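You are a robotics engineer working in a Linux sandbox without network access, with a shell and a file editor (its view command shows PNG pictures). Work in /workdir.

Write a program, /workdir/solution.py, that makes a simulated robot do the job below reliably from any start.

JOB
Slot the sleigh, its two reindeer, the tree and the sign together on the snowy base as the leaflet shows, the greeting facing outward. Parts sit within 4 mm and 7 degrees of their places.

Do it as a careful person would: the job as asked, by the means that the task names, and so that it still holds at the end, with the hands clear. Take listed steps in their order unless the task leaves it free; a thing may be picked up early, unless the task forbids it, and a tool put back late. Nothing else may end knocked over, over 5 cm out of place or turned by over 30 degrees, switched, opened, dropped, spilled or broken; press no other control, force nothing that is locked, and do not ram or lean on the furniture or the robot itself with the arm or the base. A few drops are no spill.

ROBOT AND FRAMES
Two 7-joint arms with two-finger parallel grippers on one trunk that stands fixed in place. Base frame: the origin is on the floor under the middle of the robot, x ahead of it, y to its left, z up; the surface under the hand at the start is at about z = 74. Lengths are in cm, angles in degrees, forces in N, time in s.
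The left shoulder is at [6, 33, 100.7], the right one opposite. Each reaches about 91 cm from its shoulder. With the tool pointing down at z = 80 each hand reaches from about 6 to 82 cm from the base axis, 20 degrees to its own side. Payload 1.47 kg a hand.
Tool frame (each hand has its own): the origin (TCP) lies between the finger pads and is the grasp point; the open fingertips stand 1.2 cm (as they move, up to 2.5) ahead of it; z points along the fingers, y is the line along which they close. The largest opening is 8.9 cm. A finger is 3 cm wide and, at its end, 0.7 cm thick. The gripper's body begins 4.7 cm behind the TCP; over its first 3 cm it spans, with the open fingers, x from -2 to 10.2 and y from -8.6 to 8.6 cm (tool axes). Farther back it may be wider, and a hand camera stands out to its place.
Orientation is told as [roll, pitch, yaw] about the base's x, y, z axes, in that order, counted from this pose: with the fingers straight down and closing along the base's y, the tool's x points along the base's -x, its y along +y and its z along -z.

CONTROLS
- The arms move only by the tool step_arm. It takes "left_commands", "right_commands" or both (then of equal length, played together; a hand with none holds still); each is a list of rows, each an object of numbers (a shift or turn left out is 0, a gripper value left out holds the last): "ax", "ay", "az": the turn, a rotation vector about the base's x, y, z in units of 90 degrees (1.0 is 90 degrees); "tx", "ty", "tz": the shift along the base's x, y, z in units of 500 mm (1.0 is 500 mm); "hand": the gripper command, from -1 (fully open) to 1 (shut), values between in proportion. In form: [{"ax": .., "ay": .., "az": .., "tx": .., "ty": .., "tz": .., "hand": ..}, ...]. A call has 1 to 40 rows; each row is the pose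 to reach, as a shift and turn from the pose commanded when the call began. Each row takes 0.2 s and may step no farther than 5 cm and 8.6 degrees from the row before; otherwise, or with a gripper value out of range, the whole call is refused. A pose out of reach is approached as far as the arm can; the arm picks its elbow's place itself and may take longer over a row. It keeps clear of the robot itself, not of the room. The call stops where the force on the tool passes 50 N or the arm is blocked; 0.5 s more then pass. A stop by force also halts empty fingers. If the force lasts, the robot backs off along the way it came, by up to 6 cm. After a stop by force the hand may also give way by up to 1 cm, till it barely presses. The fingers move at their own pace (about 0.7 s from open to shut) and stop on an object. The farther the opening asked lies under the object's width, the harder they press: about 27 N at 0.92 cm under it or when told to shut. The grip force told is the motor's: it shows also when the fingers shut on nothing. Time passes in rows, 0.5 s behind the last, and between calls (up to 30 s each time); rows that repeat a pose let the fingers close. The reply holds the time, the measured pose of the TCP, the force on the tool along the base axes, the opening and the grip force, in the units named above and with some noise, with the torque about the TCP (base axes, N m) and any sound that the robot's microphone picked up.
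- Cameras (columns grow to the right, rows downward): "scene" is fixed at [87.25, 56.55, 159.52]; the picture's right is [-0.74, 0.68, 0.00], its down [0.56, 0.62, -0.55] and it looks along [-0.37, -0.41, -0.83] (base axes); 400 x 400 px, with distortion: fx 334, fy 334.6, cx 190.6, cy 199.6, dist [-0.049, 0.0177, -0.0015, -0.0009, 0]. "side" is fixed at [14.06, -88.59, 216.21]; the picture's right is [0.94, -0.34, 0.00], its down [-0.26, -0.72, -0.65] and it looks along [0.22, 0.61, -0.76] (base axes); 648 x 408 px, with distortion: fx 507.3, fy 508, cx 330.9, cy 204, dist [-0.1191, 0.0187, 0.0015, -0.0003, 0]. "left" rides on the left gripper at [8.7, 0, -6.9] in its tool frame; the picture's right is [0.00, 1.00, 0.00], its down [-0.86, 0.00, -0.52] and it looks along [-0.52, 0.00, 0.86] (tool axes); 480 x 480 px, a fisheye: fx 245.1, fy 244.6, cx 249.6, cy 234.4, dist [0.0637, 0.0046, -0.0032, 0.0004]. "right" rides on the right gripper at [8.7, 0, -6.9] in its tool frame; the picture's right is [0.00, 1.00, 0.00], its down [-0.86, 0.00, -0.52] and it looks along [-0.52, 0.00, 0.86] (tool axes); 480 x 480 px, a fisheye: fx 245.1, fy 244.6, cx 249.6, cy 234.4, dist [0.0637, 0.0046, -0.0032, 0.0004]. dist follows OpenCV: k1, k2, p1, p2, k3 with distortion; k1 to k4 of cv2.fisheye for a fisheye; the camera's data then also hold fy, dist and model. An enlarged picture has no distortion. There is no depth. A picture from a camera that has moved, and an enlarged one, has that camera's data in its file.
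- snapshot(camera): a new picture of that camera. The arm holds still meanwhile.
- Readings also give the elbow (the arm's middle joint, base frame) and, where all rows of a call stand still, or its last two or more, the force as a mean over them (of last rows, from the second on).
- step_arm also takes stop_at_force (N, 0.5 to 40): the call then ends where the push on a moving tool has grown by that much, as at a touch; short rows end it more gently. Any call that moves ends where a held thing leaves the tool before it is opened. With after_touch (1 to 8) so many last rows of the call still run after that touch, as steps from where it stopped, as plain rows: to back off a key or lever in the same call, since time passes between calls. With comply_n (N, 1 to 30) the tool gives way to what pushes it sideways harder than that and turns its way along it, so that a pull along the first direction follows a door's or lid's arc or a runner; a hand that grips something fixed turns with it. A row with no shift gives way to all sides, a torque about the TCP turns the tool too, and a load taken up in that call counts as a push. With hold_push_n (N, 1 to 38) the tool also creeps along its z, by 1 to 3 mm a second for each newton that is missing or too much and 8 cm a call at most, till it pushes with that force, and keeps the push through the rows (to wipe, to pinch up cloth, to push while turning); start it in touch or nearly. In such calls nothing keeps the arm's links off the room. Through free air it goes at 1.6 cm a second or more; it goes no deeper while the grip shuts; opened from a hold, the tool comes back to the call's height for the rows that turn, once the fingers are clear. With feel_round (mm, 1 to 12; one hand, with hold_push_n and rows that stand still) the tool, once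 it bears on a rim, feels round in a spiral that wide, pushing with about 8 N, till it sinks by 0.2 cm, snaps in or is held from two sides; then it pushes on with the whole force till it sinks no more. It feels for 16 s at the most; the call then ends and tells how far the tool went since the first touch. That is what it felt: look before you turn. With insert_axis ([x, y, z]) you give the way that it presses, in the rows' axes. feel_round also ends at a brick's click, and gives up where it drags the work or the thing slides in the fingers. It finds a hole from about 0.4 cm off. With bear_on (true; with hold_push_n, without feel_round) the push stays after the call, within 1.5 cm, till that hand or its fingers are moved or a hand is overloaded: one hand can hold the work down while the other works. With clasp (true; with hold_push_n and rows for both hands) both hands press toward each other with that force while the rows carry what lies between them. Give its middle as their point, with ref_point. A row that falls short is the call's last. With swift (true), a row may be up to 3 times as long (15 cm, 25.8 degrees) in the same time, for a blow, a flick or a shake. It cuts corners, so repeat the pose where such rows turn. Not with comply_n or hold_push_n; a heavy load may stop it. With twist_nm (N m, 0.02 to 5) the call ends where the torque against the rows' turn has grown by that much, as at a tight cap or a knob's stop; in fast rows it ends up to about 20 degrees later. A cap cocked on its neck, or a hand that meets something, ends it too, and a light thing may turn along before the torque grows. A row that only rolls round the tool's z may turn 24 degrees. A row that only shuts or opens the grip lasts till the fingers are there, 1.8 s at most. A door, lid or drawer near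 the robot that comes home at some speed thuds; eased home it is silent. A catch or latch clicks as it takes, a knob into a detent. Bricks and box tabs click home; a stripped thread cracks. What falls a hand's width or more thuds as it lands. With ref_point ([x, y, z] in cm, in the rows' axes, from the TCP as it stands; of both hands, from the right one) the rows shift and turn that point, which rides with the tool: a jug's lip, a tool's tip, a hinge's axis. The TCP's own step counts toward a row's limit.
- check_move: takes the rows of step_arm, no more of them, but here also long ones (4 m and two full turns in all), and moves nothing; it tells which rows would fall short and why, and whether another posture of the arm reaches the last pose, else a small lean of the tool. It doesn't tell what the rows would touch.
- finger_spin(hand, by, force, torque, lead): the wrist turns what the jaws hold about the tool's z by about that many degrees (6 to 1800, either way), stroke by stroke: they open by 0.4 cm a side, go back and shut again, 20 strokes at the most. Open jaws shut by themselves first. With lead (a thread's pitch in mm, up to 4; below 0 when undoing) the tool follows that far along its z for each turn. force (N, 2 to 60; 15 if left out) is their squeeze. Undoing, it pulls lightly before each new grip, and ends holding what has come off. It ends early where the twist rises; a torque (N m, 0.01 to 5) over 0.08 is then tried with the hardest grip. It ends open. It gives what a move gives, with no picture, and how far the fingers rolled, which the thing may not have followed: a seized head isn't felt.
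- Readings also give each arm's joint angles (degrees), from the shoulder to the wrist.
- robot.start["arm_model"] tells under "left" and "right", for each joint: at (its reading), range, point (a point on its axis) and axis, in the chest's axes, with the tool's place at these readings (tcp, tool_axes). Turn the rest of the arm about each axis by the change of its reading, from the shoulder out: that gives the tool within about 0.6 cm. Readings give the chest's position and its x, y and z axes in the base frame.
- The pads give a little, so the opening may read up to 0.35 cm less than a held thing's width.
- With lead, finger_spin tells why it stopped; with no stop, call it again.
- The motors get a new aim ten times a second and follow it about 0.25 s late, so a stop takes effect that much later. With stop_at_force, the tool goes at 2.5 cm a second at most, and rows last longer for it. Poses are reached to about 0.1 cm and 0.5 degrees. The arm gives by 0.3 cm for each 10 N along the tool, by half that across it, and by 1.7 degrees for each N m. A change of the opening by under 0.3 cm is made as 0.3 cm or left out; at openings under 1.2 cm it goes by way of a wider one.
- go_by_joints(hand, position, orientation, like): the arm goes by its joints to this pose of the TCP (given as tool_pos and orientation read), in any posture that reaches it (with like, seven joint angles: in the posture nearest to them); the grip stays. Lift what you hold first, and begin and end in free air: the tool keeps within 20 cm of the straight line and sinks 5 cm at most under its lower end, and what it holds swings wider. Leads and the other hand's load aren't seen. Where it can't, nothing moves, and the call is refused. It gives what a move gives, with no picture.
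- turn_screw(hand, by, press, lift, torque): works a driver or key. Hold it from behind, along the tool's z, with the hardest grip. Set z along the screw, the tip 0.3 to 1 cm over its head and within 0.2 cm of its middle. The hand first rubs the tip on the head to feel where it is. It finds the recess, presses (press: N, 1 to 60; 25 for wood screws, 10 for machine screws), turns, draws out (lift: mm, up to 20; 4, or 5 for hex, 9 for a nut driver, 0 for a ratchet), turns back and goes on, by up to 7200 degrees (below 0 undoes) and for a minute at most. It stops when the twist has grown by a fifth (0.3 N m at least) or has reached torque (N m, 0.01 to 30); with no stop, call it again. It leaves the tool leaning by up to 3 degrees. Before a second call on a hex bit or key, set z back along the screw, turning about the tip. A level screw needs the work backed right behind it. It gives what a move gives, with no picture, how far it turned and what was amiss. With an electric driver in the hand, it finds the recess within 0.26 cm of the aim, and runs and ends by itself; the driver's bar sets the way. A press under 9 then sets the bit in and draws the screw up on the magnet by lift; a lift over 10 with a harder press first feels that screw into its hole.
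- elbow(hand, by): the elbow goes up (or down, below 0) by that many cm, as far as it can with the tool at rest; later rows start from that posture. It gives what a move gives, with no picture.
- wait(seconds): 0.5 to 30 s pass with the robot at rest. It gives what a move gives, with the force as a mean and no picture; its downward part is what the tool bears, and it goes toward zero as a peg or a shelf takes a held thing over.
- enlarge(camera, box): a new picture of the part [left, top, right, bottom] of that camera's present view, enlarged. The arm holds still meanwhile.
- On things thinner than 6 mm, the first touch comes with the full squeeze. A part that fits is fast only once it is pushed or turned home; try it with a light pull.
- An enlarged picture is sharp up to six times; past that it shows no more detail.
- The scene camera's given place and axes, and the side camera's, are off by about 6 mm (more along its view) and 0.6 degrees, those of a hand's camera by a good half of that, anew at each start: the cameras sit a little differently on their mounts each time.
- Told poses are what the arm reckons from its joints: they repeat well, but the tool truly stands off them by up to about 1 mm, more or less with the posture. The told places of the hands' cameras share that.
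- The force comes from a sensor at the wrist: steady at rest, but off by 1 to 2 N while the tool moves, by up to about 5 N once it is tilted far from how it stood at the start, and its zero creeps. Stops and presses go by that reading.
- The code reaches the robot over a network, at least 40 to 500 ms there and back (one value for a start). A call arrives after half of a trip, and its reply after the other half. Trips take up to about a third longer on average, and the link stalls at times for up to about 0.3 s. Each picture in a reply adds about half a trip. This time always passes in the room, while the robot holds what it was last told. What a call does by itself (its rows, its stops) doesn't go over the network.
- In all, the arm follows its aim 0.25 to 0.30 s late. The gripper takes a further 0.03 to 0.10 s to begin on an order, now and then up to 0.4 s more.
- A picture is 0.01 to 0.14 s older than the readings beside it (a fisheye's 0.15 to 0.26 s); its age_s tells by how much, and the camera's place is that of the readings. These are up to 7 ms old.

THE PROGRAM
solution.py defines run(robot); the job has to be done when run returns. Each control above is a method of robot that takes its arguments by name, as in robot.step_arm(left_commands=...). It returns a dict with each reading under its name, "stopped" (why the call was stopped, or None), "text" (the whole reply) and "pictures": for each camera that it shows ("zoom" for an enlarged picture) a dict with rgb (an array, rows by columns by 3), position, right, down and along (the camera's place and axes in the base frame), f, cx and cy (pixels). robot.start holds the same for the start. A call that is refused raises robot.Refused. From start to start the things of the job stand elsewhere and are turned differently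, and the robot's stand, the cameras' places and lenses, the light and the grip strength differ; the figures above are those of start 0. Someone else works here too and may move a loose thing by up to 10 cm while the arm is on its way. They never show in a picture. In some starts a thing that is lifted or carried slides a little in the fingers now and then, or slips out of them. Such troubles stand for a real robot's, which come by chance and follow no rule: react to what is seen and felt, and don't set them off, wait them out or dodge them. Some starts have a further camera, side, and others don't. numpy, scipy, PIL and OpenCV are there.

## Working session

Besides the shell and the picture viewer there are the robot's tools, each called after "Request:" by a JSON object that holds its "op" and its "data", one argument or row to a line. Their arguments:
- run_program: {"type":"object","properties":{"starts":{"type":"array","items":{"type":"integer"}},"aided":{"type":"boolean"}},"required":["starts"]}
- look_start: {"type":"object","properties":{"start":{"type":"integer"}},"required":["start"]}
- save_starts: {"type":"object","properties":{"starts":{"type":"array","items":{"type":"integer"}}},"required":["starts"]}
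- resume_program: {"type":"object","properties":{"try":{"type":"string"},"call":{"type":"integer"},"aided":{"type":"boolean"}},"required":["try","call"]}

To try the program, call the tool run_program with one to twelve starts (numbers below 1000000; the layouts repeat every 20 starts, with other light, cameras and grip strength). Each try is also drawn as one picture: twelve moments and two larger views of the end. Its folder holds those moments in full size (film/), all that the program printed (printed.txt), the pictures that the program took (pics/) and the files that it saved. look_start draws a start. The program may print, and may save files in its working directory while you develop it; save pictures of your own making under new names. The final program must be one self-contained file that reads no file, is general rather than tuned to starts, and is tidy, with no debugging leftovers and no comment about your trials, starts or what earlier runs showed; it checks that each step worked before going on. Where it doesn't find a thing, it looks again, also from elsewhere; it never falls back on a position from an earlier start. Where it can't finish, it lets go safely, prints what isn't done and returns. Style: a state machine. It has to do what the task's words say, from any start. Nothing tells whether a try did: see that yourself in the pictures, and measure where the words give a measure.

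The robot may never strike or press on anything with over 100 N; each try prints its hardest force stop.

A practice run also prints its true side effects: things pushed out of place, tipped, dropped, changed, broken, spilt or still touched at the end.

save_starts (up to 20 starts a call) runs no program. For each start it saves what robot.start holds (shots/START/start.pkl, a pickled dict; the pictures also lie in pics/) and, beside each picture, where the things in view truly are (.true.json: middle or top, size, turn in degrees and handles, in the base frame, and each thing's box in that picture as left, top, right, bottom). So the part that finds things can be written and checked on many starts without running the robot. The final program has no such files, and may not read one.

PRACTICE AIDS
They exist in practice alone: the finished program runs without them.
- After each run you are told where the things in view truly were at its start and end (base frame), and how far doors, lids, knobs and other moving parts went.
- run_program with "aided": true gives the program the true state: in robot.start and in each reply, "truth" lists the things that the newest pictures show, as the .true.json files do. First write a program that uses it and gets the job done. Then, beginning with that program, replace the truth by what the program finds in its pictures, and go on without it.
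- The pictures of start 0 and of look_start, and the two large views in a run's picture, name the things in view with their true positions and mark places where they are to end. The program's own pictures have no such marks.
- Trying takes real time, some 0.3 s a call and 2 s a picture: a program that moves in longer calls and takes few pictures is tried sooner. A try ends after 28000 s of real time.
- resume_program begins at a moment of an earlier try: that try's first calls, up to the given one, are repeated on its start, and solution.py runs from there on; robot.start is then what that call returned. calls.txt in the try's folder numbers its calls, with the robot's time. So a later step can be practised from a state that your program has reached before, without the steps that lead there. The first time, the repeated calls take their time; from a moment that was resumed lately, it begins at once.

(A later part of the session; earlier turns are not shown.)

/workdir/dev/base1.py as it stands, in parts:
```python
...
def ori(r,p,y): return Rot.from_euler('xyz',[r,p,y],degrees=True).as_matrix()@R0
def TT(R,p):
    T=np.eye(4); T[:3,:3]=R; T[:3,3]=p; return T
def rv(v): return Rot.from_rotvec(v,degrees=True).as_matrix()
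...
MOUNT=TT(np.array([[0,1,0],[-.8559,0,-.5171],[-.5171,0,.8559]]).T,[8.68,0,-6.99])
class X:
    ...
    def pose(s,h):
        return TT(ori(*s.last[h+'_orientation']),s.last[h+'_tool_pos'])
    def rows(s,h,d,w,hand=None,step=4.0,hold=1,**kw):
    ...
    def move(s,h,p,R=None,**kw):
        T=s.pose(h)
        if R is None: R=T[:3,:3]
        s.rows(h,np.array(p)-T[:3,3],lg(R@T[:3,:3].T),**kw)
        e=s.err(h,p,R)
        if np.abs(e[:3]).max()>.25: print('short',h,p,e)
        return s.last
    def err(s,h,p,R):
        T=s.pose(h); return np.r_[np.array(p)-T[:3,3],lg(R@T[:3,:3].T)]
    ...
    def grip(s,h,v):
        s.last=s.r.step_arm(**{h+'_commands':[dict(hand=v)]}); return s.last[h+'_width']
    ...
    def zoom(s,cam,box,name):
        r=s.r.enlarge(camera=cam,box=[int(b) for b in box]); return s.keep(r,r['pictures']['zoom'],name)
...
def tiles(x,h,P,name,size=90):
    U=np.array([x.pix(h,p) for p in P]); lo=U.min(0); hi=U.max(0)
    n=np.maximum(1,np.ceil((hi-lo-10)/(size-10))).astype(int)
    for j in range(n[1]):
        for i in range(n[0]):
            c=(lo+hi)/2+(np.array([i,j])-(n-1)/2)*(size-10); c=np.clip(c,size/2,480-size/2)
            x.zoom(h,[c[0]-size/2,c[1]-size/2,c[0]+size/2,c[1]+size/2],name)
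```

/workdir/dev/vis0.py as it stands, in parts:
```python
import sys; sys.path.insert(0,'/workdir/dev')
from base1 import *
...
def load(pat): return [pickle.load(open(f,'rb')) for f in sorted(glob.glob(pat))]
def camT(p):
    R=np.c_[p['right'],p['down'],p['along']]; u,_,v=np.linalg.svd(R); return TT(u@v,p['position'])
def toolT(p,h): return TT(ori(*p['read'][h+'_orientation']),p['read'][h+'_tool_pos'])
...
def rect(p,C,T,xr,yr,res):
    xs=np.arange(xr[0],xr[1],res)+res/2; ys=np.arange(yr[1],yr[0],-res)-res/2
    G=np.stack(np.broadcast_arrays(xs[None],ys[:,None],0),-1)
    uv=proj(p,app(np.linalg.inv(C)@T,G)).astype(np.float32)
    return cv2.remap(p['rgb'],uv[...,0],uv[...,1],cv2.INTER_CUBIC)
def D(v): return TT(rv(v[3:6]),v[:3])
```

```bash
cd /workdir; cat runs/006_start0/printed.txt | grep -v -E '^(right_|chest|left_elbow|left_joint|left joints)' | cut -c1-150 | head -130
```

```text
jump right [ -1.  -5. -14. 133.  60.  85.  49.] [-3.6, -4.4, -11.7, 133.1, 60.6, 85.2, 49.3] [ 0.02   0.01   0.01  -0.1   -0.126 -0.072] 6.7 None
t: 6.7
left_tool_pos: [43.31, 37.5, 108.65]
left_orientation: [0.2, -0.2, -0.1]
left_wrist_force: [0.1, -0.1, 0.0]
left_wrist_torque: [0.02, 0.02, 0.0]
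left_width: 8.88
left_grasp_force: 0.1
-90 -1 8.88
-90 0 4.4
-90 0.5 2.2
-90 0.7 1.27
-90 0.93 0.2
0 0.7 1.32
0 -1 8.88
0 0.93 0.24
-180 0.7 1.32
zero [ 0.01 -0.03  0.01  0.    0.   -0.1 ] [-0.2, -0.4, 0.0] 33.0
zero [ 0.01 -0.03  0.01  0.    0.   -0.1 ] [-0.1, -0.1, 0.1] 34.0
zero [ 0.01 -0.03  0.01  0.    0.   -0.1 ] [-0.1, -0.2, 0.1] 35.0
zero [ 0.01 -0.03  0.01  0.    0.   -0.1 ] [0.0, -0.2, 0.2] 36.0
x+.01 [ 0.01 -0.03  0.01  0.    0.   -0.1 ] [0.0, -0.2, 0.1] 37.0
x+.01 [ 0.01 -0.03  0.01  0.    0.   -0.1 ] [-0.2, -0.2, -0.1] 38.0
x+.01 [ 0.09  0.05  0.02  0.    0.   -0.1 ] [0.0, -0.2, 0.0] 39.0
x+.01 [ 0.09  0.05  0.02  0.    0.   -0.1 ] [-0.1, -0.1, 0.2] 40.0
x+.01 [ 0.09  0.05  0.02  0.    0.   -0.1 ] [-0.1, -0.1, 0.0] 41.0
x+.01 [ 0.09  0.05  0.02  0.    0.   -0.1 ] [-0.1, -0.1, -0.1] 42.0
x+.01 [ 0.09  0.05  0.02  0.    0.   -0.1 ] [0.0, -0.1, -0.1] 43.0
x+.01 [ 0.09  0.05  0.02  0.    0.   -0.1 ] [0.0, -0.1, 0.1] 44.0
x+.01 [ 0.09  0.05  0.02  0.    0.   -0.1 ] [0.0, -0.1, 0.0] 45.0
x+.01 [ 0.18 -0.01  0.    0.    0.   -0.1 ] [-0.2, -0.1, 0.1] 46.0
x+.01 [ 0.18 -0.01  0.    0.    0.   -0.1 ] [0.1, -0.1, 0.1] 47.1
x+.01 [ 0.18  0.    0.    0.    0.   -0.1 ] [0.0, -0.2, 0.0] 48.1
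x-.01 [ 0.18  0.    0.    0.    0.   -0.1 ] [0.0, -0.1, 0.0] 49.1
x-.01 [ 0.18 -0.01  0.    0.    0.   -0.1 ] [-0.2, 0.0, 0.1] 50.1
x-.01 [ 0.18 -0.01  0.    0.    0.   -0.1 ] [0.0, -0.1, 0.2] 51.1
x-.01 [ 0.18  0.    0.    0.    0.   -0.1 ] [-0.2, -0.1, 0.2] 52.1
x-.01 [ 0.18  0.    0.    0.    0.   -0.1 ] [0.0, -0.1, 0.0] 53.1
x-.01 [ 0.18 -0.01  0.    0.    0.   -0.1 ] [0.0, 0.0, 0.2] 54.1
x-.01 [ 0.08  0.04  0.    0.    0.   -0.1 ] [0.0, -0.1, 0.1] 55.1
x-.01 [ 0.09  0.03  0.01  0.    0.   -0.1 ] [0.0, -0.1, 0.1] 56.1
x-.01 [ 0.09  0.03  0.01  0.    0.   -0.1 ] [-0.1, 0.1, 0.0] 57.1
x-.01 [ 0.09  0.03  0.01  0.    0.   -0.1 ] [0.0, 0.0, 0.1] 58.1
x-.01 [ 0.09  0.03  0.01  0.    0.   -0.1 ] [-0.1, -0.1, 0.0] 59.1
x-.01 [ 0.09  0.03  0.01  0.    0.   -0.1 ] [-0.1, -0.1, -0.1] 60.1
x+.05 [ 0.09  0.03  0.01  0.    0.   -0.1 ] [0.0, 0.0, 0.0] 61.1
x+.05 [ 0.18 -0.03  0.01  0.    0.   -0.1 ] [-0.1, 0.0, 0.2] 62.1
x+.05 [ 0.17 -0.02  0.01  0.    0.   -0.1 ] [-0.1, 0.2, 0.1] 63.1
x+.05 [ 0.22  0.04  0.02  0.    0.   -0.1 ] [-0.1, 0.2, 0.1] 64.1
x+.05 [ 0.32 -0.03  0.01  0.    0.   -0.1 ] [0.0, 0.2, 0.2] 65.1
y+.05 [ 0.31 -0.02  0.01  0.    0.   -0.1 ] [-0.2, 0.1, 0.1] 66.1
y+.05 [ 0.28  0.11  0.01  0.    0.   -0.1 ] [-0.3, 0.2, 0.2] 67.1
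y+.05 [ 0.29  0.11  0.01  0.    0.   -0.1 ] [-0.3, 0.1, 0.1] 68.2
y+.05 [ 0.3   0.27  0.    0.    0.   -0.1 ] [-0.2, 0.1, 0.1] 69.2
y+.05 [ 0.3   0.26  0.    0.    0.   -0.1 ] [0.0, 0.1, 0.1] 70.2
z+.05 [ 0.3   0.27  0.12  0.    0.   -0.1 ] [0.0, -0.1, 0.2] 71.2
z+.05 [ 0.29  0.27  0.11  0.    0.   -0.1 ] [0.0, -0.1, 0.0] 72.2
z+.05 [ 0.29  0.28  0.21  0.    0.   -0.1 ] [-0.1, 0.0, 0.1] 73.2
z+.05 [ 0.28  0.28  0.2   0.    0.   -0.1 ] [0.0, 0.0, 0.0] 74.2
z+.05 [ 0.32  0.27  0.31  0.    0.   -0.1 ] [-0.2, 0.1, 0.2] 75.2
x+.3 [ 0.58  0.26  0.32  0.    0.   -0.1 ] [-0.1, 0.2, 0.0] 76.2
x+.3 [ 0.85  0.3   0.31  0.    0.   -0.1 ] [-0.2, 0.1, -0.1] 77.2
x+.3 [ 1.18  0.25  0.33  0.    0.   -0.1 ] [0.0, 0.2, 0.1] 78.2
x-.3 [ 0.87  0.29  0.33  0.    0.   -0.1 ] [-0.2, 0.1, 0.1] 79.2
x-.3 [ 0.58  0.26  0.3   0.    0.   -0.1 ] [0.0, 0.2, 0.0] 80.2
x-.3 [ 0.3   0.29  0.31  0.    0.   -0.1 ] [0.1, 0.0, 0.0] 81.2
z-1 [ 0.24  0.24 -0.73  0.    0.   -0.1 ] [-0.1, 0.2, 0.2] 82.2
z-1 [ 0.27  0.23 -1.72  0.    0.   -0.1 ] [-0.2, 0.0, 0.1] 83.2
z-1 [ 0.29  0.25 -2.74  0.    0.   -0.1 ] [-0.1, 0.1, 0.1] 84.2
z+1 [ 0.27  0.27 -1.7   0.    0.   -0.1 ] [-0.2, 0.1, -0.2] 85.2
z+1 [ 0.27  0.29 -0.7   0.    0.   -0.1 ] [0.0, 0.1, -0.1] 86.2
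z+1 [ 0.32  0.23  0.33  0.1   0.   -0.1 ] [0.0, 0.2, -0.2] 87.2
rx.1 [ 0.3   0.23  0.31  0.    0.   -0.1 ] [0.1, 0.1, -0.1] 88.2
rx.1 [ 0.3   0.23  0.32  0.    0.   -0.1 ] [0.0, 0.2, -0.1] 89.2
rx.1 [ 0.31  0.23  0.31 -0.3   0.3  -0.1 ] [0.0, 0.1, -0.1] 90.2
rx.1 [ 0.31  0.23  0.32 -0.3   0.3  -0.1 ] [-0.2, 0.3, -0.2] 91.2
rx.1 [ 0.31  0.23  0.32 -0.3   0.3  -0.1 ] [-0.1, 0.1, 0.0] 92.2
rx.1 [ 0.31  0.22  0.32  0.    0.7  -0.1 ] [-0.2, 0.2, -0.1] 93.2
rx.1 [ 0.31  0.22  0.32  0.    0.7  -0.1 ] [-0.2, 0.1, -0.2] 94.2
rx.1 [ 0.31  0.22  0.32  0.    0.7  -0.1 ] [0.0, 0.1, -0.1] 95.3
rx.1 [ 0.31  0.22  0.32  0.    0.7  -0.1 ] [0.0, 0.2, -0.1] 96.3
rx.1 [ 0.31  0.22  0.32  0.    0.7  -0.1 ] [0.0, 0.2, -0.2] 97.3
rx-.1 [ 0.31  0.22  0.32  0.    0.7  -0.1 ] [0.0, 0.3, -0.2] 98.3
rx-.1 [ 0.31  0.22  0.32  0.    0.7  -0.1 ] [-0.1, 0.2, -0.1] 99.3
rx-.1 [ 0.31  0.22  0.32  0.    0.7  -0.1 ] [-0.1, 0.2, -0.1] 100.3
rx-.1 [ 0.31  0.22  0.32  0.    0.7  -0.1 ] [-0.1, 0.2, -0.1] 101.3
rx-.1 [ 0.31  0.22  0.32  0.    0.7  -0.1 ] [-0.1, 0.1, -0.1] 102.3
rx-.1 [ 0.31  0.22  0.32  0.    0.7  -0.1 ] [-0.1, 0.3, -0.2] 103.3
rx-.1 [ 0.32  0.22  0.32 -0.3   0.3  -0.1 ] [0.1, 0.2, -0.2] 104.3
rx-.1 [ 0.32  0.22  0.32 -0.3   0.3  -0.1 ] [0.0, 0.3, -0.1] 105.3
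rx-.1 [ 0.32  0.23  0.32 -0.3   0.3  -0.1 ] [-0.1, 0.2, 0.0] 106.3
rx-.1 [ 0.31  0.24  0.32  0.    0.   -0.1 ] [-0.3, 0.0, 0.0] 107.3
rx1 [0.31 0.25 0.31 0.   1.   0.  ] [-0.1, 0.2, 0.1] 108.3
rx1 [ 0.3   0.27  0.3  -0.1   2.    0.  ] [-0.1, 0.1, 0.0] 109.3
rx-1 [0.31 0.25 0.32 0.   1.   0.  ] [-0.1, 0.0, -0.1] 110.3
rx-1 [ 0.29  0.26  0.31 -0.1   0.1   0.  ] [-0.3, 0.4, 0.0] 111.3
STOPPED stopped in row 1 (left hand): the force on the tool changed by as much as was asked; the commanded pose now lies on the row's line, as far alo
t: 114.6
left_tool_pos: [54.02, 12.16, 78.08]
left_orientation: [0.0, -0.1, -90.3]
left_wrist_force: [-0.8, 0.4, 1.5]
left_wrist_torque: [0.0, -0.02, 0.03]
left_width: 0.0
left_grasp_force: 20.2
stopped in row 1 (left hand): the force on the tool changed by as much as was asked; the commanded pose now lies on the row's line, as far along as th
t: 115.7
left_tool_pos: [54.01, 12.16, 78.08]
left_orientation: [0.0, -0.1, -90.3]
left_wrist_force: [-1.2, 0.4, 2.7]
left_mean force: [-0.41, 0.31, 0.55]
left_wrist_torque: [0.01, 0.0, 0.03]
left_width: 0.0
left_grasp_force: 20.1
t: 121.1
left_tool_pos: [42.72, 12.12, 78.09]
left_orientation: [0.9, -0.1, -90.3]
left_wrist_force: [6.7, 0.3, 11.9]
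left_wrist_torque: [0.09, -0.14, -0.06]
left_width: 0.0
left_grasp_force: 20.2
t: 131.3
left_tool_pos: [44.83, 45.95, 77.04]
left_orientation: [-0.2, -0.2, -90.5]
left_wrist_force: [-6.5, -0.9, 5.5]
left_wrist_torque: [-0.09, 0.03, -0.05]
left_width: 0.0
left_grasp_force: 20.3
```

```bash
cd /workdir; python3 - <<'EOF'
import sys; sys.path.insert(0,'/workdir/dev')
from vis0 import *
XR=D(np.array([-0.254,0.194,0.498,-0.026,-0.208,0.221]))
ps=load('runs/006_start0/p*_grip.pkl')
ims=[]
for i,off in ((0,0),(3,0),(4,0),(5,0)):
    p=ps[i]; T=toolT(p,'left'); C=camT(p); C=TT(C[:3,:3],toolT(p,'right')[:3,3]+C[:3,:3]@MOUNT[:3,:3].T@MOUNT[:3,3])@XR
    P=TT(np.array([[1,0,0],[0,0,1],[0,-1,0]]).T*1.,T[:3,3])
    im=rect(p,C,P,(-9.5,9.5) if i in(0,) else ((-6,6) if i!=5 else (-11,5)),(-3,15),.025)
    im=(255*(im/255.)**.55).astype(np.uint8); x0=-9.5 if i==0 else (-6 if i!=5 else -11)
    for z in range(-3,15):
        y=int((15-z)/.025); cv2.line(im,(0,y),(im.shape[1],y),(255,0,0) if z==0 else (0,160,160),1); cv2.putText(im,str(z),(2,y-2),0,.4,(255,255,0),1)
    for xx in range(-11,10):
        u=int((xx-x0)/.025); cv2.line(im,(u,0),(u,720),(255,0,0) if xx==0 else (0,160,160),1)
    ims.append(im)
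cv2.imwrite('tmp/a.png',np.hstack([ims[0],ims[1],ims[3]])[:,:,::-1])
EOF
```

```text
(no output)
```

View /workdir/tmp/a.png

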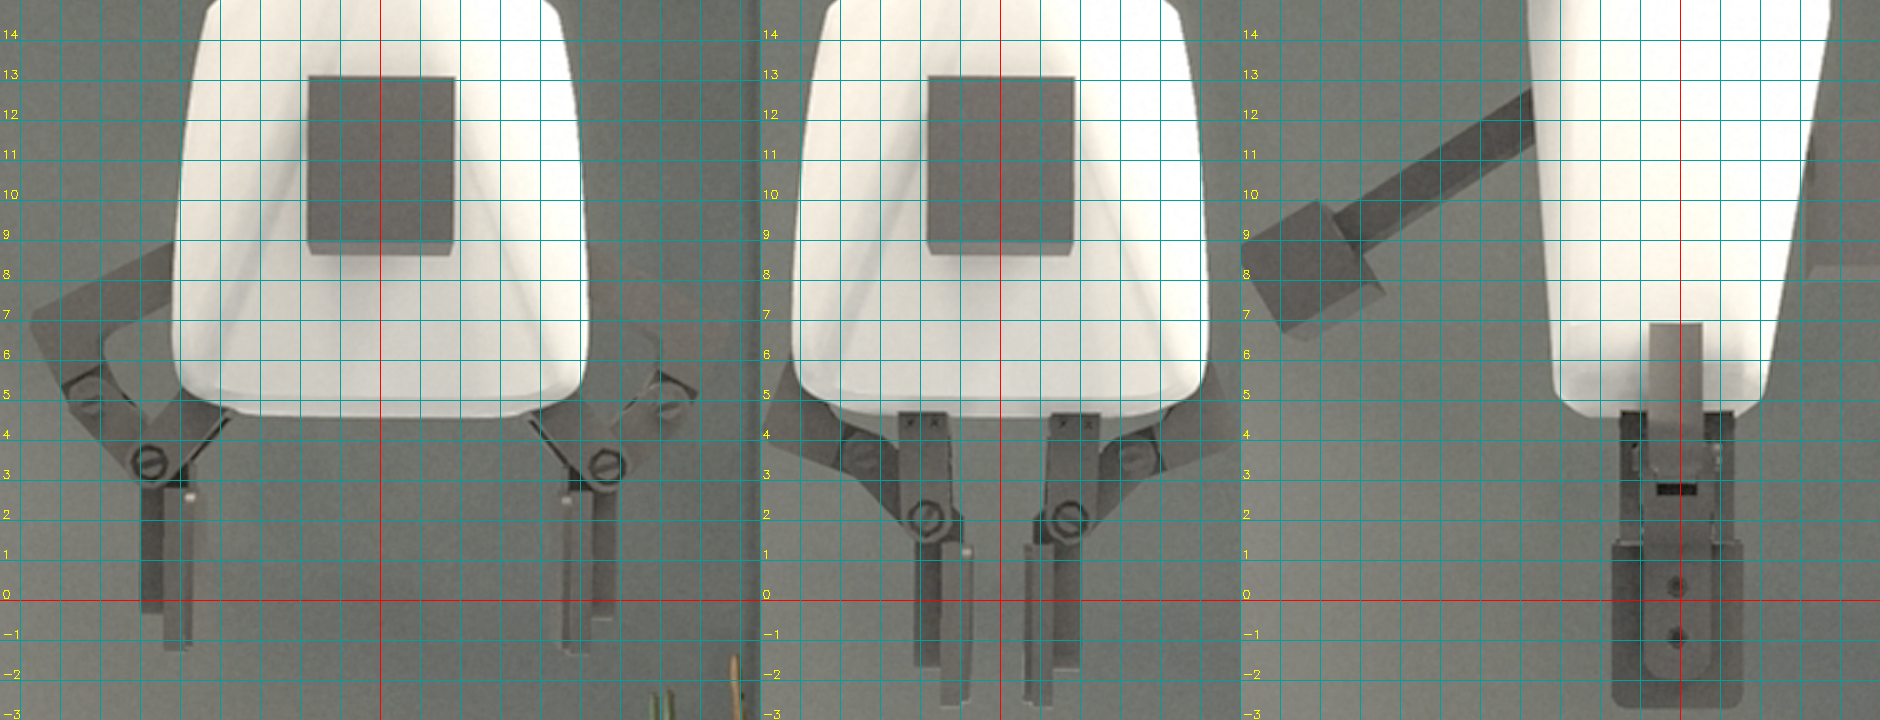

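```bash
cd /workdir; cat dev/base1.py > solution.py; cat >> solution.py <<'EOF'
def frame(loc,wor):
    a=np.array(loc,float); b=np.array(wor,float); za=(a-a.mean(0))@[1,1j]; zb=(b-b.mean(0))@[1,1j]
    ang=np.degrees(np.angle((zb*za.conj()).sum())); R=rv([0,0,ang]); return TT(R,np.r_[b.mean(0),0]-R@np.r_[a.mean(0),0]),ang
def app(T,P): return np.asarray(P,float)@T[:3,:3].T+T[:3,3]
def run(robot):
    x=X(robot)
    L,la=frame([(-5,-11),(5,-11),(-4,-6.6),(6.8,-6.6),(-5,-2.2),(5,-2.2),(-5,2.2),(5,2.2),(.2,6.6),(.2,11)],[(45.7,50.3),(44.7,40.4),(50,48.9),(48.9,38.2),(54.4,49.5),(53.4,39.5),(58.8,49),(57.8,39.1),(62.7,43.4),(67.1,43)])
    Rr,ra=frame([(0,-7.1),(-7,0),(0,0),(-3,4.4),(-3.65,8.8)],[(41.2,-14.6),(49.7,-9.6),(48,-16.4),(53,-14.5),(57.5,-15)])
    print(L,la,Rr,ra)
    def views(h,F,ang,name,vs):
        for v,z in vs:
            R=ori(0,-10,ang+90); c=app(F,[0,v,z]); x.move(h,c-R@MOUNT[:3,3],R)
            tiles(x,h,app(F,[[-11,-13,75],[11,-13,75],[-11,14,82],[11,14,82]]),name,130)
    views('left',L,la,'lrack',[(-20,104)]); views('right',Rr,ra,'rrack',[(-17,104)])
    x.move('right',[42,-20,100],ori(0,0,0))
    def lay(h,F,ang,u,v,tip,X0,Y0,name):
        R=ori(0,0,ang); p=app(F,[u,v,tip+2.5])
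        x.move(h,np.r_[x.pose(h)[:2,3],93],hand=.65); x.move(h,np.r_[p[:2],93],R); x.move(h,p,R,step=2.5); w=x.grip(h,1)
        print(name,w,x.last[h+'_grasp_force'],x.last[h+'_wrist_force'],x.err(h,p,R))
        x.move(h,np.r_[p[:2],95],R,step=1.5)
        x.zoom(h,[170,120,330,300],'held_'+name)
        H=tip+2.5-75.3; R2=ori(0,0,-90); R2=rv([0,30,0])@R2
        q=np.array([X0,Y0,74.4])-R2[:,2]*H
        x.move(h,np.r_[q[:2],95],R2); x.move(h,q,R2,step=2.5); x.grip(h,.3); x.move(h,q-R2[:,2]*8,R2,step=1.5)
    for a in [(.2,6.6,80.2,29,48,'wall'),(5,2.2,83.6,29,33,'tall'),(-5,2.2,82.2,29,24.5,'short'),(5,-2.2,78,68,27,'dash'),(-5,-2.2,79.3,59,26,'back'),(6.8,-6.6,77.3,53,26,'star'),(-4,-6.6,77,48,26.5,'sign'),(5,-11,76.4,43,26,'bearer')]:
        lay('left',L,la,*a)
    R=ori(0,25,-90)
    for c in [(34,48),(34,29),(47,26.5),(57,26.5),(67,26.5)]:
        x.move('left',np.r_[c,94 if c[0]>40 else 98]-R@MOUNT[:3,3],R)
        d=10.5 if c[0]<40 else 6
        tiles(x,'left',[[c[0]+i*(7 if c[0]<40 else 7),c[1]+j*d,74] for i in(-1,1) for j in(-1,1)],'flat%d_%d'%c,85)
    x.move('left',[40,45,100],ori(0,0,-60))
    for a in [(-7,0,79.6,29,-2,'leg'),(-3,4.4,77,29,-10,'antler'),(-4.2,8.8,76.5,29,-20,'body')]:
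        lay('right',Rr,ra,*a)
    for c in [(32,-5),(32,-18)]:
        x.move('right',np.r_[c,94]-R@MOUNT[:3,3],R)
        tiles(x,'right',[[c[0]+i*5,c[1]+j*8,74] for i in(-1,1) for j in(-1,1)],'flat%d_%d'%c,85)
    c=app(Rr,[0,-7.1,0])[:2]
    x.move('right',np.r_[c,94]-R@MOUNT[:3,3],R)
    tiles(x,'right',[[c[0]+i*3.5,c[1]+j*3.5,76.4] for i in(-1,1) for j in(-1,1)],'seat',85)
    c=(39,12.4)
    x.move('right',np.r_[c,94]-R@MOUNT[:3,3],R)
    tiles(x,'right',[[c[0]+i*5,c[1]+j*8,75.6] for i in(-1,1) for j in(-1,1)],'treeend',130)
    x.move('right',[40,-25,100],ori(0,0,-60))
    x.move('left',[54,28,100],ori(0,0,-90),hand=-1); x.move('left',[54,22,100]); x.move('left',[54,22,76.3])
    for i in range(4):
        x.rows('left',np.array([0,-2,0.]),np.zeros(3),step=.4,stop_at_force=30); print(x.last['left_tool_pos'],x.last['left_wrist_force'],x.last['left_wrist_torque'])
    x.rows('left',np.array([0,1,12.]),np.zeros(3))
EOF
sed -i "s/R=ori(0,25,-90)/R=ori(0,20,-90)/" solution.py
```

```text
(no output)
```

Request:
{"op": "run_program", "data": {
  "starts": [0]
}}

```text
start 0: the program ran to its end; ended at 228 s after 190 calls; force stops 0; side effects: none; picture: runs/007_start0/film.png
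truly, at the start (base frame, cm): snowy base middle [53.9, 12.2, 74.8], turned -1.0 degrees; sleigh wall middle [62.7, 43.4, 80.5], turned -96.0 degrees; seat bearer middle [45.7, 50.3, 76.5], turned -96.0 degrees; sleigh wall middle [67.1, 43.0, 80.5], turned -96.0 degrees; seat bearer middle [44.7, 40.4, 76.5], turned -96.0 degrees; sleigh backrest middle [54.4, 49.5, 78.1], turned -96.0 degrees; sleigh dashboard middle [53.4, 39.5, 77.3], turned -96.0 degrees; sleigh seat middle [41.2, -14.6, 76.3], turned -104.0 degrees; short tree half middle [58.8, 49.0, 79.6], turned -96.0 degrees; tall tree half middle [57.8, 39.1, 80.3], turned -96.0 degrees; tree star middle [48.9, 38.2, 77.2], turned -96.0 degrees; greeting sign middle [50.0, 48.9, 76.8], turned -96.0 degrees; reindeer body middle [57.5, -15.0, 77.9], turned -104.0 degrees; reindeer leg piece middle [49.7, -9.6, 78.2], turned -104.0 degrees; reindeer leg piece middle [48.0, -16.4, 78.2], turned -104.0 degrees; antler piece middle [53.0, -14.5, 77.6], turned -104.0 degrees
truly, at the end (base frame, cm): snowy base middle [53.9, 5.7, 74.8], turned 0.0 degrees; sleigh wall middle [33.7, 48.1, 74.1], turned -88.0 degrees; seat bearer middle [45.6, 50.3, 76.5], turned -96.0 degrees; sleigh wall middle [67.0, 43.0, 80.5], turned -96.0 degrees; seat bearer middle [43.8, 26.0, 74.1], turned -90.0 degrees; sleigh backrest middle [61.6, 26.1, 74.1], turned -89.0 degrees; sleigh dashboard middle [67.8, 31.7, 74.9], turned -164.0 degrees; sleigh seat middle [41.1, -14.6, 76.3], turned -104.0 degrees; short tree half middle [33.4, 24.4, 74.1], turned -90.0 degrees; tall tree half middle [33.9, 33.0, 74.1], turned -90.0 degrees; tree star middle [53.7, 26.1, 74.1], turned -88.0 degrees; greeting sign middle [48.9,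 26.5, 74.1], turned -90.0 degrees; reindeer body middle [30.6, -20.9, 74.1], turned -94.0 degrees; reindeer leg piece middle [31.7, -1.9, 74.1], turned -90.0 degrees; reindeer leg piece middle [48.0, -16.4, 78.2], turned -104.0 degrees; antler piece middle [30.4, -10.1, 74.1], turned -90.0 degrees
[[-0.099  0.995  0.    56.133]
 [-0.995 -0.099 -0.    44.274]
 [-0.     0.     1.     0.   ]
 [ 0.     0.     0.     1.   ]] -95.70272728212598 [[ -0.245   0.97    0.     48.028]
 [ -0.97   -0.245  -0.    -16.368]
 [ -0.      0.      1.      0.   ]
 [  0.      0.      0.      1.   ]] -104.17942839393301
wall 0.32 24.1 [0.9, -0.6, 0.1] [ 0.051  0.089 -0.1   -0.079  0.209  0.097]
tall 0.28 25.0 [1.0, -0.2, 0.4] [ 0.065 -0.08   0.05   0.119  0.189 -0.103]
short 0.28 24.8 [0.9, 0.7, 2.0] [-0.001  0.08  -0.13  -0.09   0.109 -0.203]
dash 0.28 23.8 [-0.2, -0.1, 0.3] [ 0.017 -0.013  0.02  -0.07   0.308 -0.002]
short left [70.6 27.  95. ] [ 5.    -3.62   0.01   0.628  8.692  1.659]
short left [70.6   27.    78.903] [  4.7    -3.48  -15.017   0.495   8.395   1.268]
short left [74.6   27.    85.832] [ 8.69  -3.46  -7.898  0.493  8.295  1.269]
back 0.28 24.3 [-0.6, 0.3, 0.3] [-0.029 -0.083 -0.05  -0.02  -0.199  0.297]
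short left [66.25  26.    86.957] [ 2.06   0.     3.377  0.2   -0.1   -0.1  ]
short left [64.19 26.   93.  ] [ 0.16  -0.04   7.39  -0.101  0.3   -0.001]
star 0.28 24.2 [-0.3, 0.2, 0.0] [-0.02   0.023  0.07  -0.12  -0.189  0.097]
sign 0.28 24.0 [0.1, 0.0, 0.0] [ 0.023  0.02  -0.01   0.     0.    -0.003]
bearer 0.28 23.6 [0.3, 0.3, 0.0] [ 0.011  0.041 -0.03   0.07  -0.308 -0.002]
leg 0.28 24.1 [-0.1, 0.0, -0.1] [-0.047  0.029 -0.02  -0.218 -0.048  0.02 ]
antler 0.28 24.5 [-0.2, 0.0, -0.1] [-0.001 -0.007 -0.07  -0.048  0.218 -0.279]
body 0.28 24.3 [0.4, 0.0, 0.1] [ 0.069 -0.012 -0.05   0.048 -0.218 -0.179]
[53.98, 20.27, 76.36] [-1.0, 4.3, 0.8] [-0.02, 0.01, -0.2]
[54.1, 18.31, 76.41] [0.1, 5.1, 2.0] [-0.04, 0.08, -0.21]
[54.06, 16.32, 76.39] [-0.8, 4.6, 2.6] [0.01, -0.02, 0.07]
[54.07, 14.29, 76.38] [1.0, 4.1, 1.3] [-0.01, 0.0, 0.01]
```

```bash
cd /workdir; cat >> dev/vis0.py <<'EOF'
CAL={'left':D(np.array([-0.231,-0.424,-0.075,0.19,-0.791,-0.135])),'right':D(np.array([-0.254,0.194,0.498,-0.026,-0.208,0.221]))}
def which(p):
    return min(('left','right'),key=lambda h:np.linalg.norm((toolT(p,h)@MOUNT)[:3,3]-p['position']))
def calT(p):
    h=which(p); C=camT(p); return TT(C[:3,:3],toolT(p,h)[:3,3]+C[:3,:3]@MOUNT[:3,:3].T@MOUNT[:3,3])@CAL[h]
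def ortho(ps,T,xr,yr,res):
    acc=0; wt=0
    w0=np.minimum(np.arange(480)+1,480-np.arange(480)).astype(np.float32); w0=(np.minimum(w0[:,None],w0[None])/50)**4
    for p in ps:
        C=calT(p); w=rect({**p,'rgb':w0},C,T,xr,yr,res).clip(0)
        acc=acc+rect({**p,'rgb':p['rgb'].astype(np.float32)},C,T,xr,yr,res)*w[...,None]; wt=wt+w
    return (acc/np.maximum(wt,1e-9)[...,None]).clip(0,255).astype(np.uint8)
EOF
python3 - <<'EOF'
import sys; sys.path.insert(0,'/workdir/dev')
from vis0 import *
ims=[]
for n,c,wx,wy in (('34_48',(33.7,48.1),10,6),('34_29',(33.6,28.8),9,6),('47_26',(46.5,26.3),5.5,6),('57_26',(58.5,26),4.5,7),('32_-5',(31.5,-6.5),8,6),('32_-18',(31,-20),6,4)):
    ps=load(f'runs/007_start0/p*flat{n}.pkl')
    im=ortho(ps,TT(rv([0,0,-90]),[*c,74.3]),(-wx,wx),(-wy,wy),.025); ims.append(np.pad(im,((0,560-im.shape[0]),(0,0),(0,0))))
a=np.hstack(ims[:2]); b=np.hstack(ims[2:]); a=np.pad(a,((0,0),(0,b.shape[1]-a.shape[1]),(0,0)))
cv2.imwrite('tmp/a.png',np.vstack([a[:480],b])[:,:,::-1])
EOF
```

```text
(no output)
```

View /workdir/tmp/a.png

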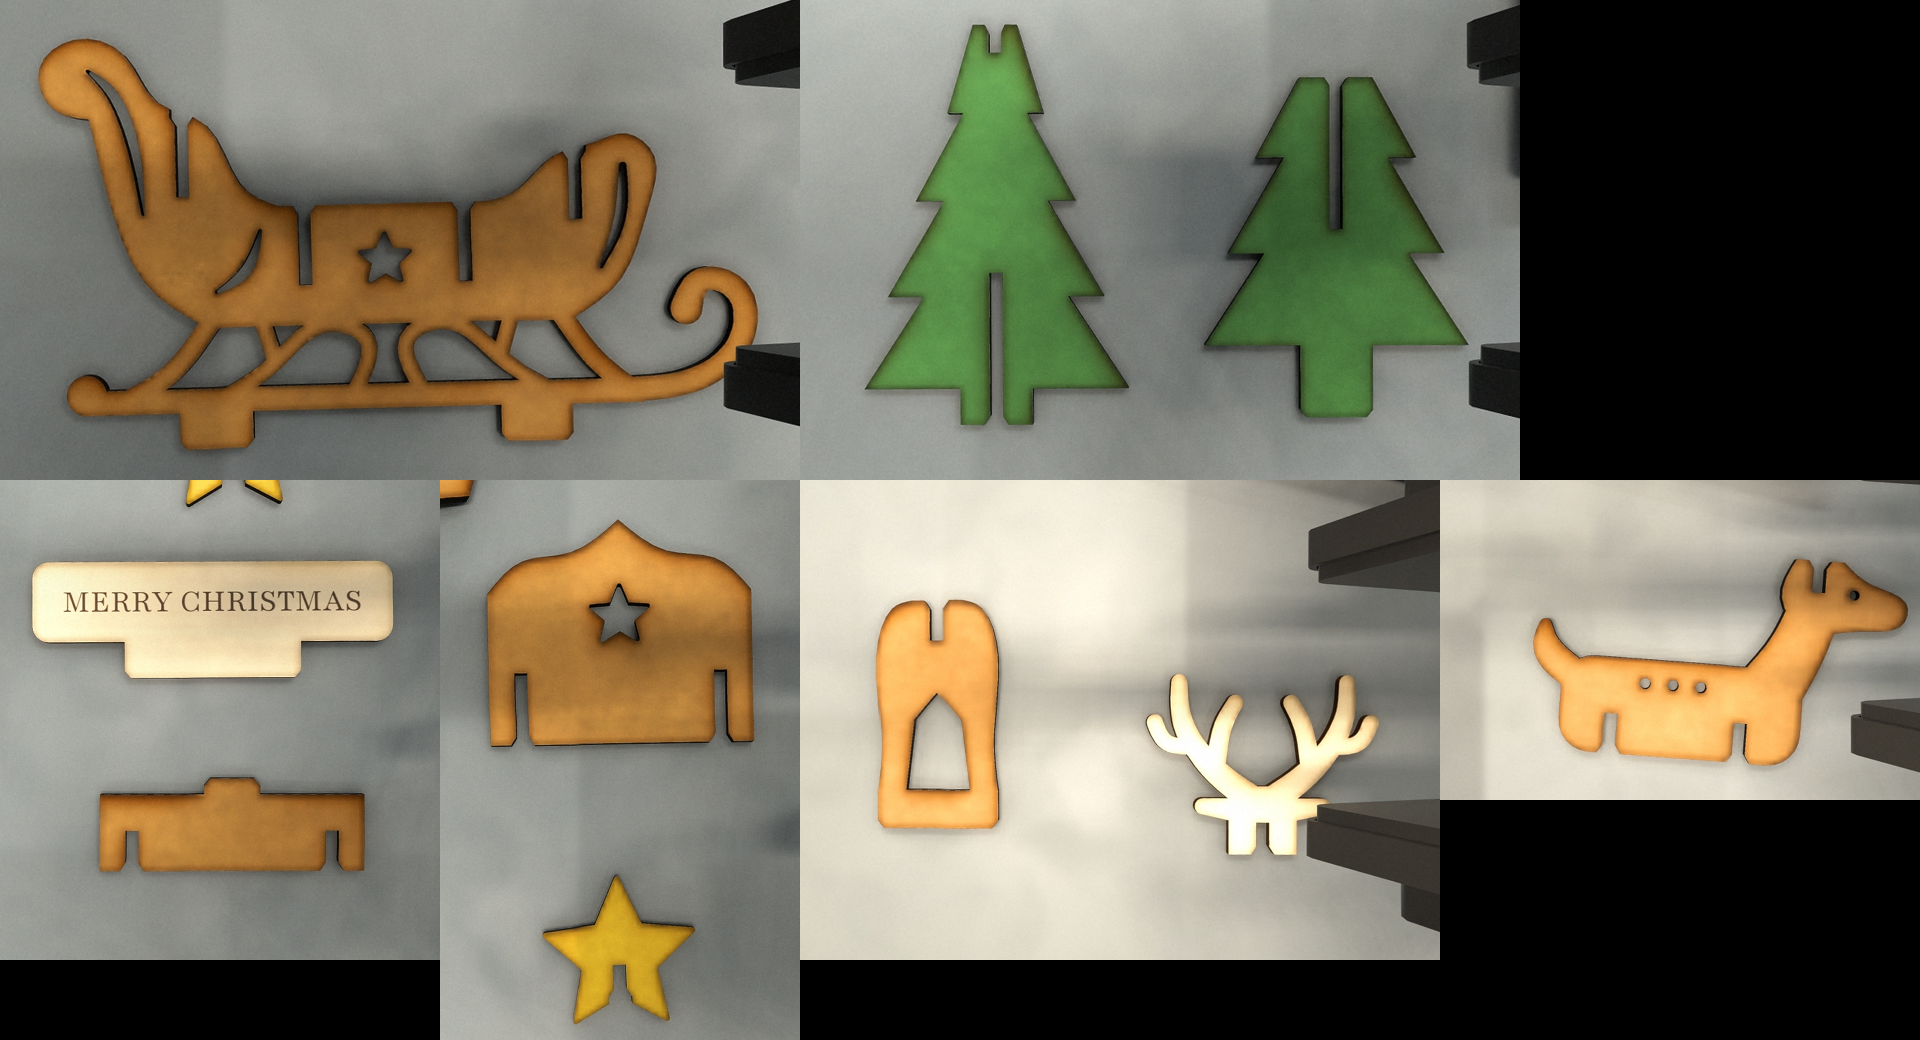

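```bash
cd /workdir; cat > dev/outl.py <<'EOF'
from vis0 import *
res=.01
items=dict(wall=('34_48',(33.7,48.1),-88.3,9.6,5.8),tall=('34_29',(33.9,33),-90,3.8,5.5),short=('34_29',(33.4,24.4),-90,3.8,4.8),sign=('47_26',(48.9,26.5),-90,5,1.9),bearer=('47_26',(43.8,26),-90,3.8,1.6),
 back=('57_26',(61.6,26.1),-89,3.8,3.3),star=('57_26',(53.7,26.1),-88,2.4,2.3),leg=('32_-5',(31.7,-1.9),-90,2,3.3),antler=('32_-5',(30.4,-10.1),-90,3.3,2.7),body=('32_-18',(30.6,-20.9),-94,5.1,3.1))
out={}
for k,(n,c,yaw,wx,wy) in items.items():
    ps=load(f'runs/007_start0/p*flat{n}.pkl')
    im=ortho(ps,TT(rv([0,0,yaw]),[*c,74.3]),(-wx,wx),(-wy,wy),res); cv2.imwrite(f'tmp/o_{k}.png',im[:,:,::-1])
    f=cv2.GaussianBlur(im.astype(np.float32),(0,0),1)
    r,g,b=f.transpose(2,0,1); ch=(np.maximum(r,g)-b)
    if k in('antler','sign'):
        bg=cv2.medianBlur(im,5).astype(np.float32); ch=(r-b)/(r+g+b+30)*3; t=np.median(ch)+.075 if k=='antler' else np.percentile(ch,10)+.08; m=ch>t
        if k=='antler': m|=(g>245); m&=r>130
    else:
        s=ch/(np.maximum(r,g)+25); m=(s>.30)&(np.maximum(r,g)>38)
    m=cv2.morphologyEx(m.astype(np.uint8),cv2.MORPH_OPEN,np.ones((3,3)))
    cs,hi=cv2.findContours(m,cv2.RETR_CCOMP,cv2.CHAIN_APPROX_NONE)
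    i=max(range(len(cs)),key=lambda j:cv2.contourArea(cs[j])); L=[cs[i]]+[cs[j] for j in range(len(cs)) if hi[0][j][3]==i and cv2.contourArea(cs[j])>300]
    cv=lambda c:np.c_[(c[:,0,0]+.5)*res-wx,wy-(c[:,0,1]+.5)*res]
    out[k]=[cv(c) for c in L]
    P=out[k][0]; lo,hi_=P.min(0),P.max(0); o=np.array([(lo[0]+hi_[0])/2,lo[1]])
    print(k,hi_-lo+res,o)
    for c in L:
        print('  ',' '.join('%.2f,%.2f'%tuple(a) for a in cv(cv2.approxPolyDP(c,3,True))-o)) if k not in('wall','antler') else 0
pickle.dump(out,open('tmp/outl.pkl','wb'))
EOF
python3 dev/outl.py
```

```text
wall [17.81 10.38] [-0.015 -5.115]
tall [6.47 9.98] [ 0.115 -4.905]
   0.47,9.97 0.21,9.96 0.13,9.79 0.13,9.32 0.08,9.27 -0.17,9.27 -0.23,9.31 -0.24,9.81 -0.33,9.96 -0.59,9.94 -1.20,7.83 -0.94,7.79 -0.86,7.70 -1.97,5.62 -1.36,5.58 -1.34,5.51 -2.65,3.24 -2.62,3.20 -1.89,3.20 -1.83,3.14 -3.23,0.94 -3.18,0.89 -0.91,0.89 -0.86,0.00 -0.31,0.00 -0.18,0.20 -0.20,3.66 -0.12,3.80 0.11,3.80 0.16,3.74 0.18,0.24 0.30,0.01 0.88,0.02 0.87,0.75 0.88,0.87 0.95,0.91 3.23,0.94 1.79,3.15 1.87,3.22 2.62,3.23 1.30,5.54 1.31,5.61 1.81,5.61 1.92,5.65 0.78,7.73 0.80,7.80 1.03,7.79 1.12,7.86
short [6.47 8.48] [ 0.015 -4.215]
   0.87,8.46 0.28,8.46 0.17,8.28 0.18,4.76 0.12,4.66 -0.14,4.66 -0.20,4.72 -0.21,8.29 -0.36,8.46 -0.93,8.44 -1.95,6.54 -1.83,6.50 -1.35,6.51 -1.32,6.43 -2.64,4.13 -2.45,4.09 -2.01,4.10 -1.82,4.05 -3.23,1.83 -3.03,1.79 -1.03,1.80 -0.89,1.76 -0.90,0.22 -0.73,0.00 0.77,0.03 0.88,0.17 0.88,1.67 0.92,1.80 3.23,1.82 3.19,1.94 1.82,4.02 1.85,4.11 2.64,4.14 1.30,6.43 1.34,6.51 1.78,6.50 1.88,6.51 1.90,6.56
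sign [9.08 3.05] [ 0.01  -1.435]
   4.53,2.67 4.38,2.93 4.10,3.04 -4.19,2.99 -4.43,2.83 -4.52,2.60 -4.51,1.29 -4.38,1.05 -4.12,0.94 -2.25,0.92 -2.21,0.25 -2.03,0.05 -1.65,0.00 -1.63,0.04 -1.56,0.01 -1.51,0.05 -1.48,0.00 -1.42,0.05 0.71,0.03 0.79,0.07 2.04,0.08 2.24,0.28 2.28,0.98 4.04,0.98 4.24,1.01 4.43,1.13 4.54,1.36
bearer [6.64 2.34] [ 0.    -1.085]
   -3.29,1.90 -3.30,0.02 -2.83,0.00 -2.75,0.08 -2.66,0.29 -2.62,1.00 -2.34,0.98 -2.34,0.21 -2.20,0.00 2.20,0.02 2.33,0.21 2.38,1.01 2.67,1.00 2.66,0.25 2.79,0.03 3.29,0.03 3.29,1.92 0.79,1.92 0.71,1.96 0.70,2.13 0.53,2.33 -0.53,2.33 -0.68,2.16 -0.72,1.94
back [6.62 5.61] [ 0.1   -2.705]
   -3.28,3.83 -3.31,0.85 -3.25,0.01 -2.79,0.00 -2.63,0.19 -2.62,1.81 -2.35,1.79 -2.31,0.23 -2.15,0.00 2.19,0.02 2.34,0.23 2.37,1.82 2.65,1.80 2.67,0.22 2.81,0.02 3.31,0.05 3.30,3.80 3.00,4.17 2.65,4.48 2.31,4.64 1.25,4.80 0.89,4.94 -0.00,5.60 -0.54,5.16 -0.96,4.91 -1.51,4.74 -2.15,4.68 -2.53,4.54 -2.88,4.29
   -0.00,4.01 0.05,3.98 0.23,3.54 0.72,3.50 0.76,3.46 0.39,3.09 0.48,2.67 0.46,2.57 0.03,2.80 -0.40,2.57 -0.48,2.60 -0.38,3.09 -0.75,3.45 -0.71,3.50 -0.23,3.54
star [3.83 3.67] [ 0.085 -1.765]
   -0.04,3.66 -0.61,2.47 -1.85,2.32 -1.91,2.25 -0.98,1.33 -1.21,0.06 -1.13,0.00 -0.31,0.47 -0.29,0.66 -0.17,0.85 -0.16,1.41 0.11,1.43 0.14,0.86 0.27,0.64 0.28,0.48 1.15,0.00 1.19,0.12 0.96,1.34 1.77,2.08 1.91,2.27 1.84,2.33 0.60,2.47 0.06,3.62
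leg [3.09 5.73] [ 0.035 -2.925]
   0.88,5.66 0.64,5.72 0.30,5.72 0.14,5.49 0.14,4.75 0.08,4.71 -0.12,4.71 -0.16,4.75 -0.17,5.48 -0.28,5.66 -0.37,5.71 -0.67,5.70 -1.02,5.59 -1.27,5.32 -1.40,5.03 -1.53,4.36 -1.54,3.77 -1.38,2.36 -1.41,1.50 -1.49,0.95 -1.49,0.27 -1.33,0.03 1.35,0.01 1.53,0.22 1.53,0.99 1.45,1.52 1.42,2.29 1.53,3.74 1.52,4.38 1.41,4.96 1.30,5.24 1.11,5.52
   -0.02,3.35 0.27,3.11 0.60,2.70 0.80,1.09 0.77,0.98 -0.59,0.99 -0.75,1.03 -0.56,2.70
antler [5.82 4.57] [-0.02  -2.295]
body [9.29 5.21] [ 0.055 -2.645]
   4.60,4.26 4.40,4.44 3.49,4.79 3.00,5.19 2.66,5.18 2.55,5.01 2.55,4.43 2.26,4.41 2.22,5.02 2.08,5.20 1.80,5.20 1.64,4.96 1.48,4.48 1.48,4.18 1.59,3.89 1.16,3.02 0.69,2.42 -3.12,2.44 -3.46,2.36 -4.00,2.79 -4.22,3.22 -4.32,3.29 -4.44,3.27 -4.52,3.17 -4.64,2.64 -4.59,2.40 -4.44,2.14 -3.87,1.64 -3.85,0.63 -3.67,0.30 -3.43,0.12 -3.16,0.04 -2.87,0.04 -2.74,0.24 -2.73,1.00 -2.45,1.03 -2.41,0.85 -2.41,0.23 -2.26,0.03 0.34,0.02 0.51,0.24 0.52,0.98 0.76,1.00 0.82,0.90 0.81,0.24 0.98,0.00 1.55,0.02 1.91,0.21 2.13,0.55 2.18,0.95 2.17,1.69 2.61,2.67 2.84,3.38 3.39,3.50 4.29,3.59 4.48,3.69 4.60,3.85 4.64,3.97
   -0.41,1.95 -0.31,1.94 -0.26,1.86 -0.27,1.78 -0.35,1.71 -0.44,1.72 -0.50,1.81
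   -1.09,1.96 -1.00,1.94 -0.95,1.84 -1.05,1.71 -1.13,1.72 -1.20,1.81 -1.18,1.90
   -1.81,1.96 -1.73,1.96 -1.65,1.88 -1.67,1.77 -1.77,1.71 -1.90,1.82
   3.26,4.51 3.34,4.51 3.41,4.43 3.40,4.34 3.33,4.28 3.24,4.29 3.18,4.36
```

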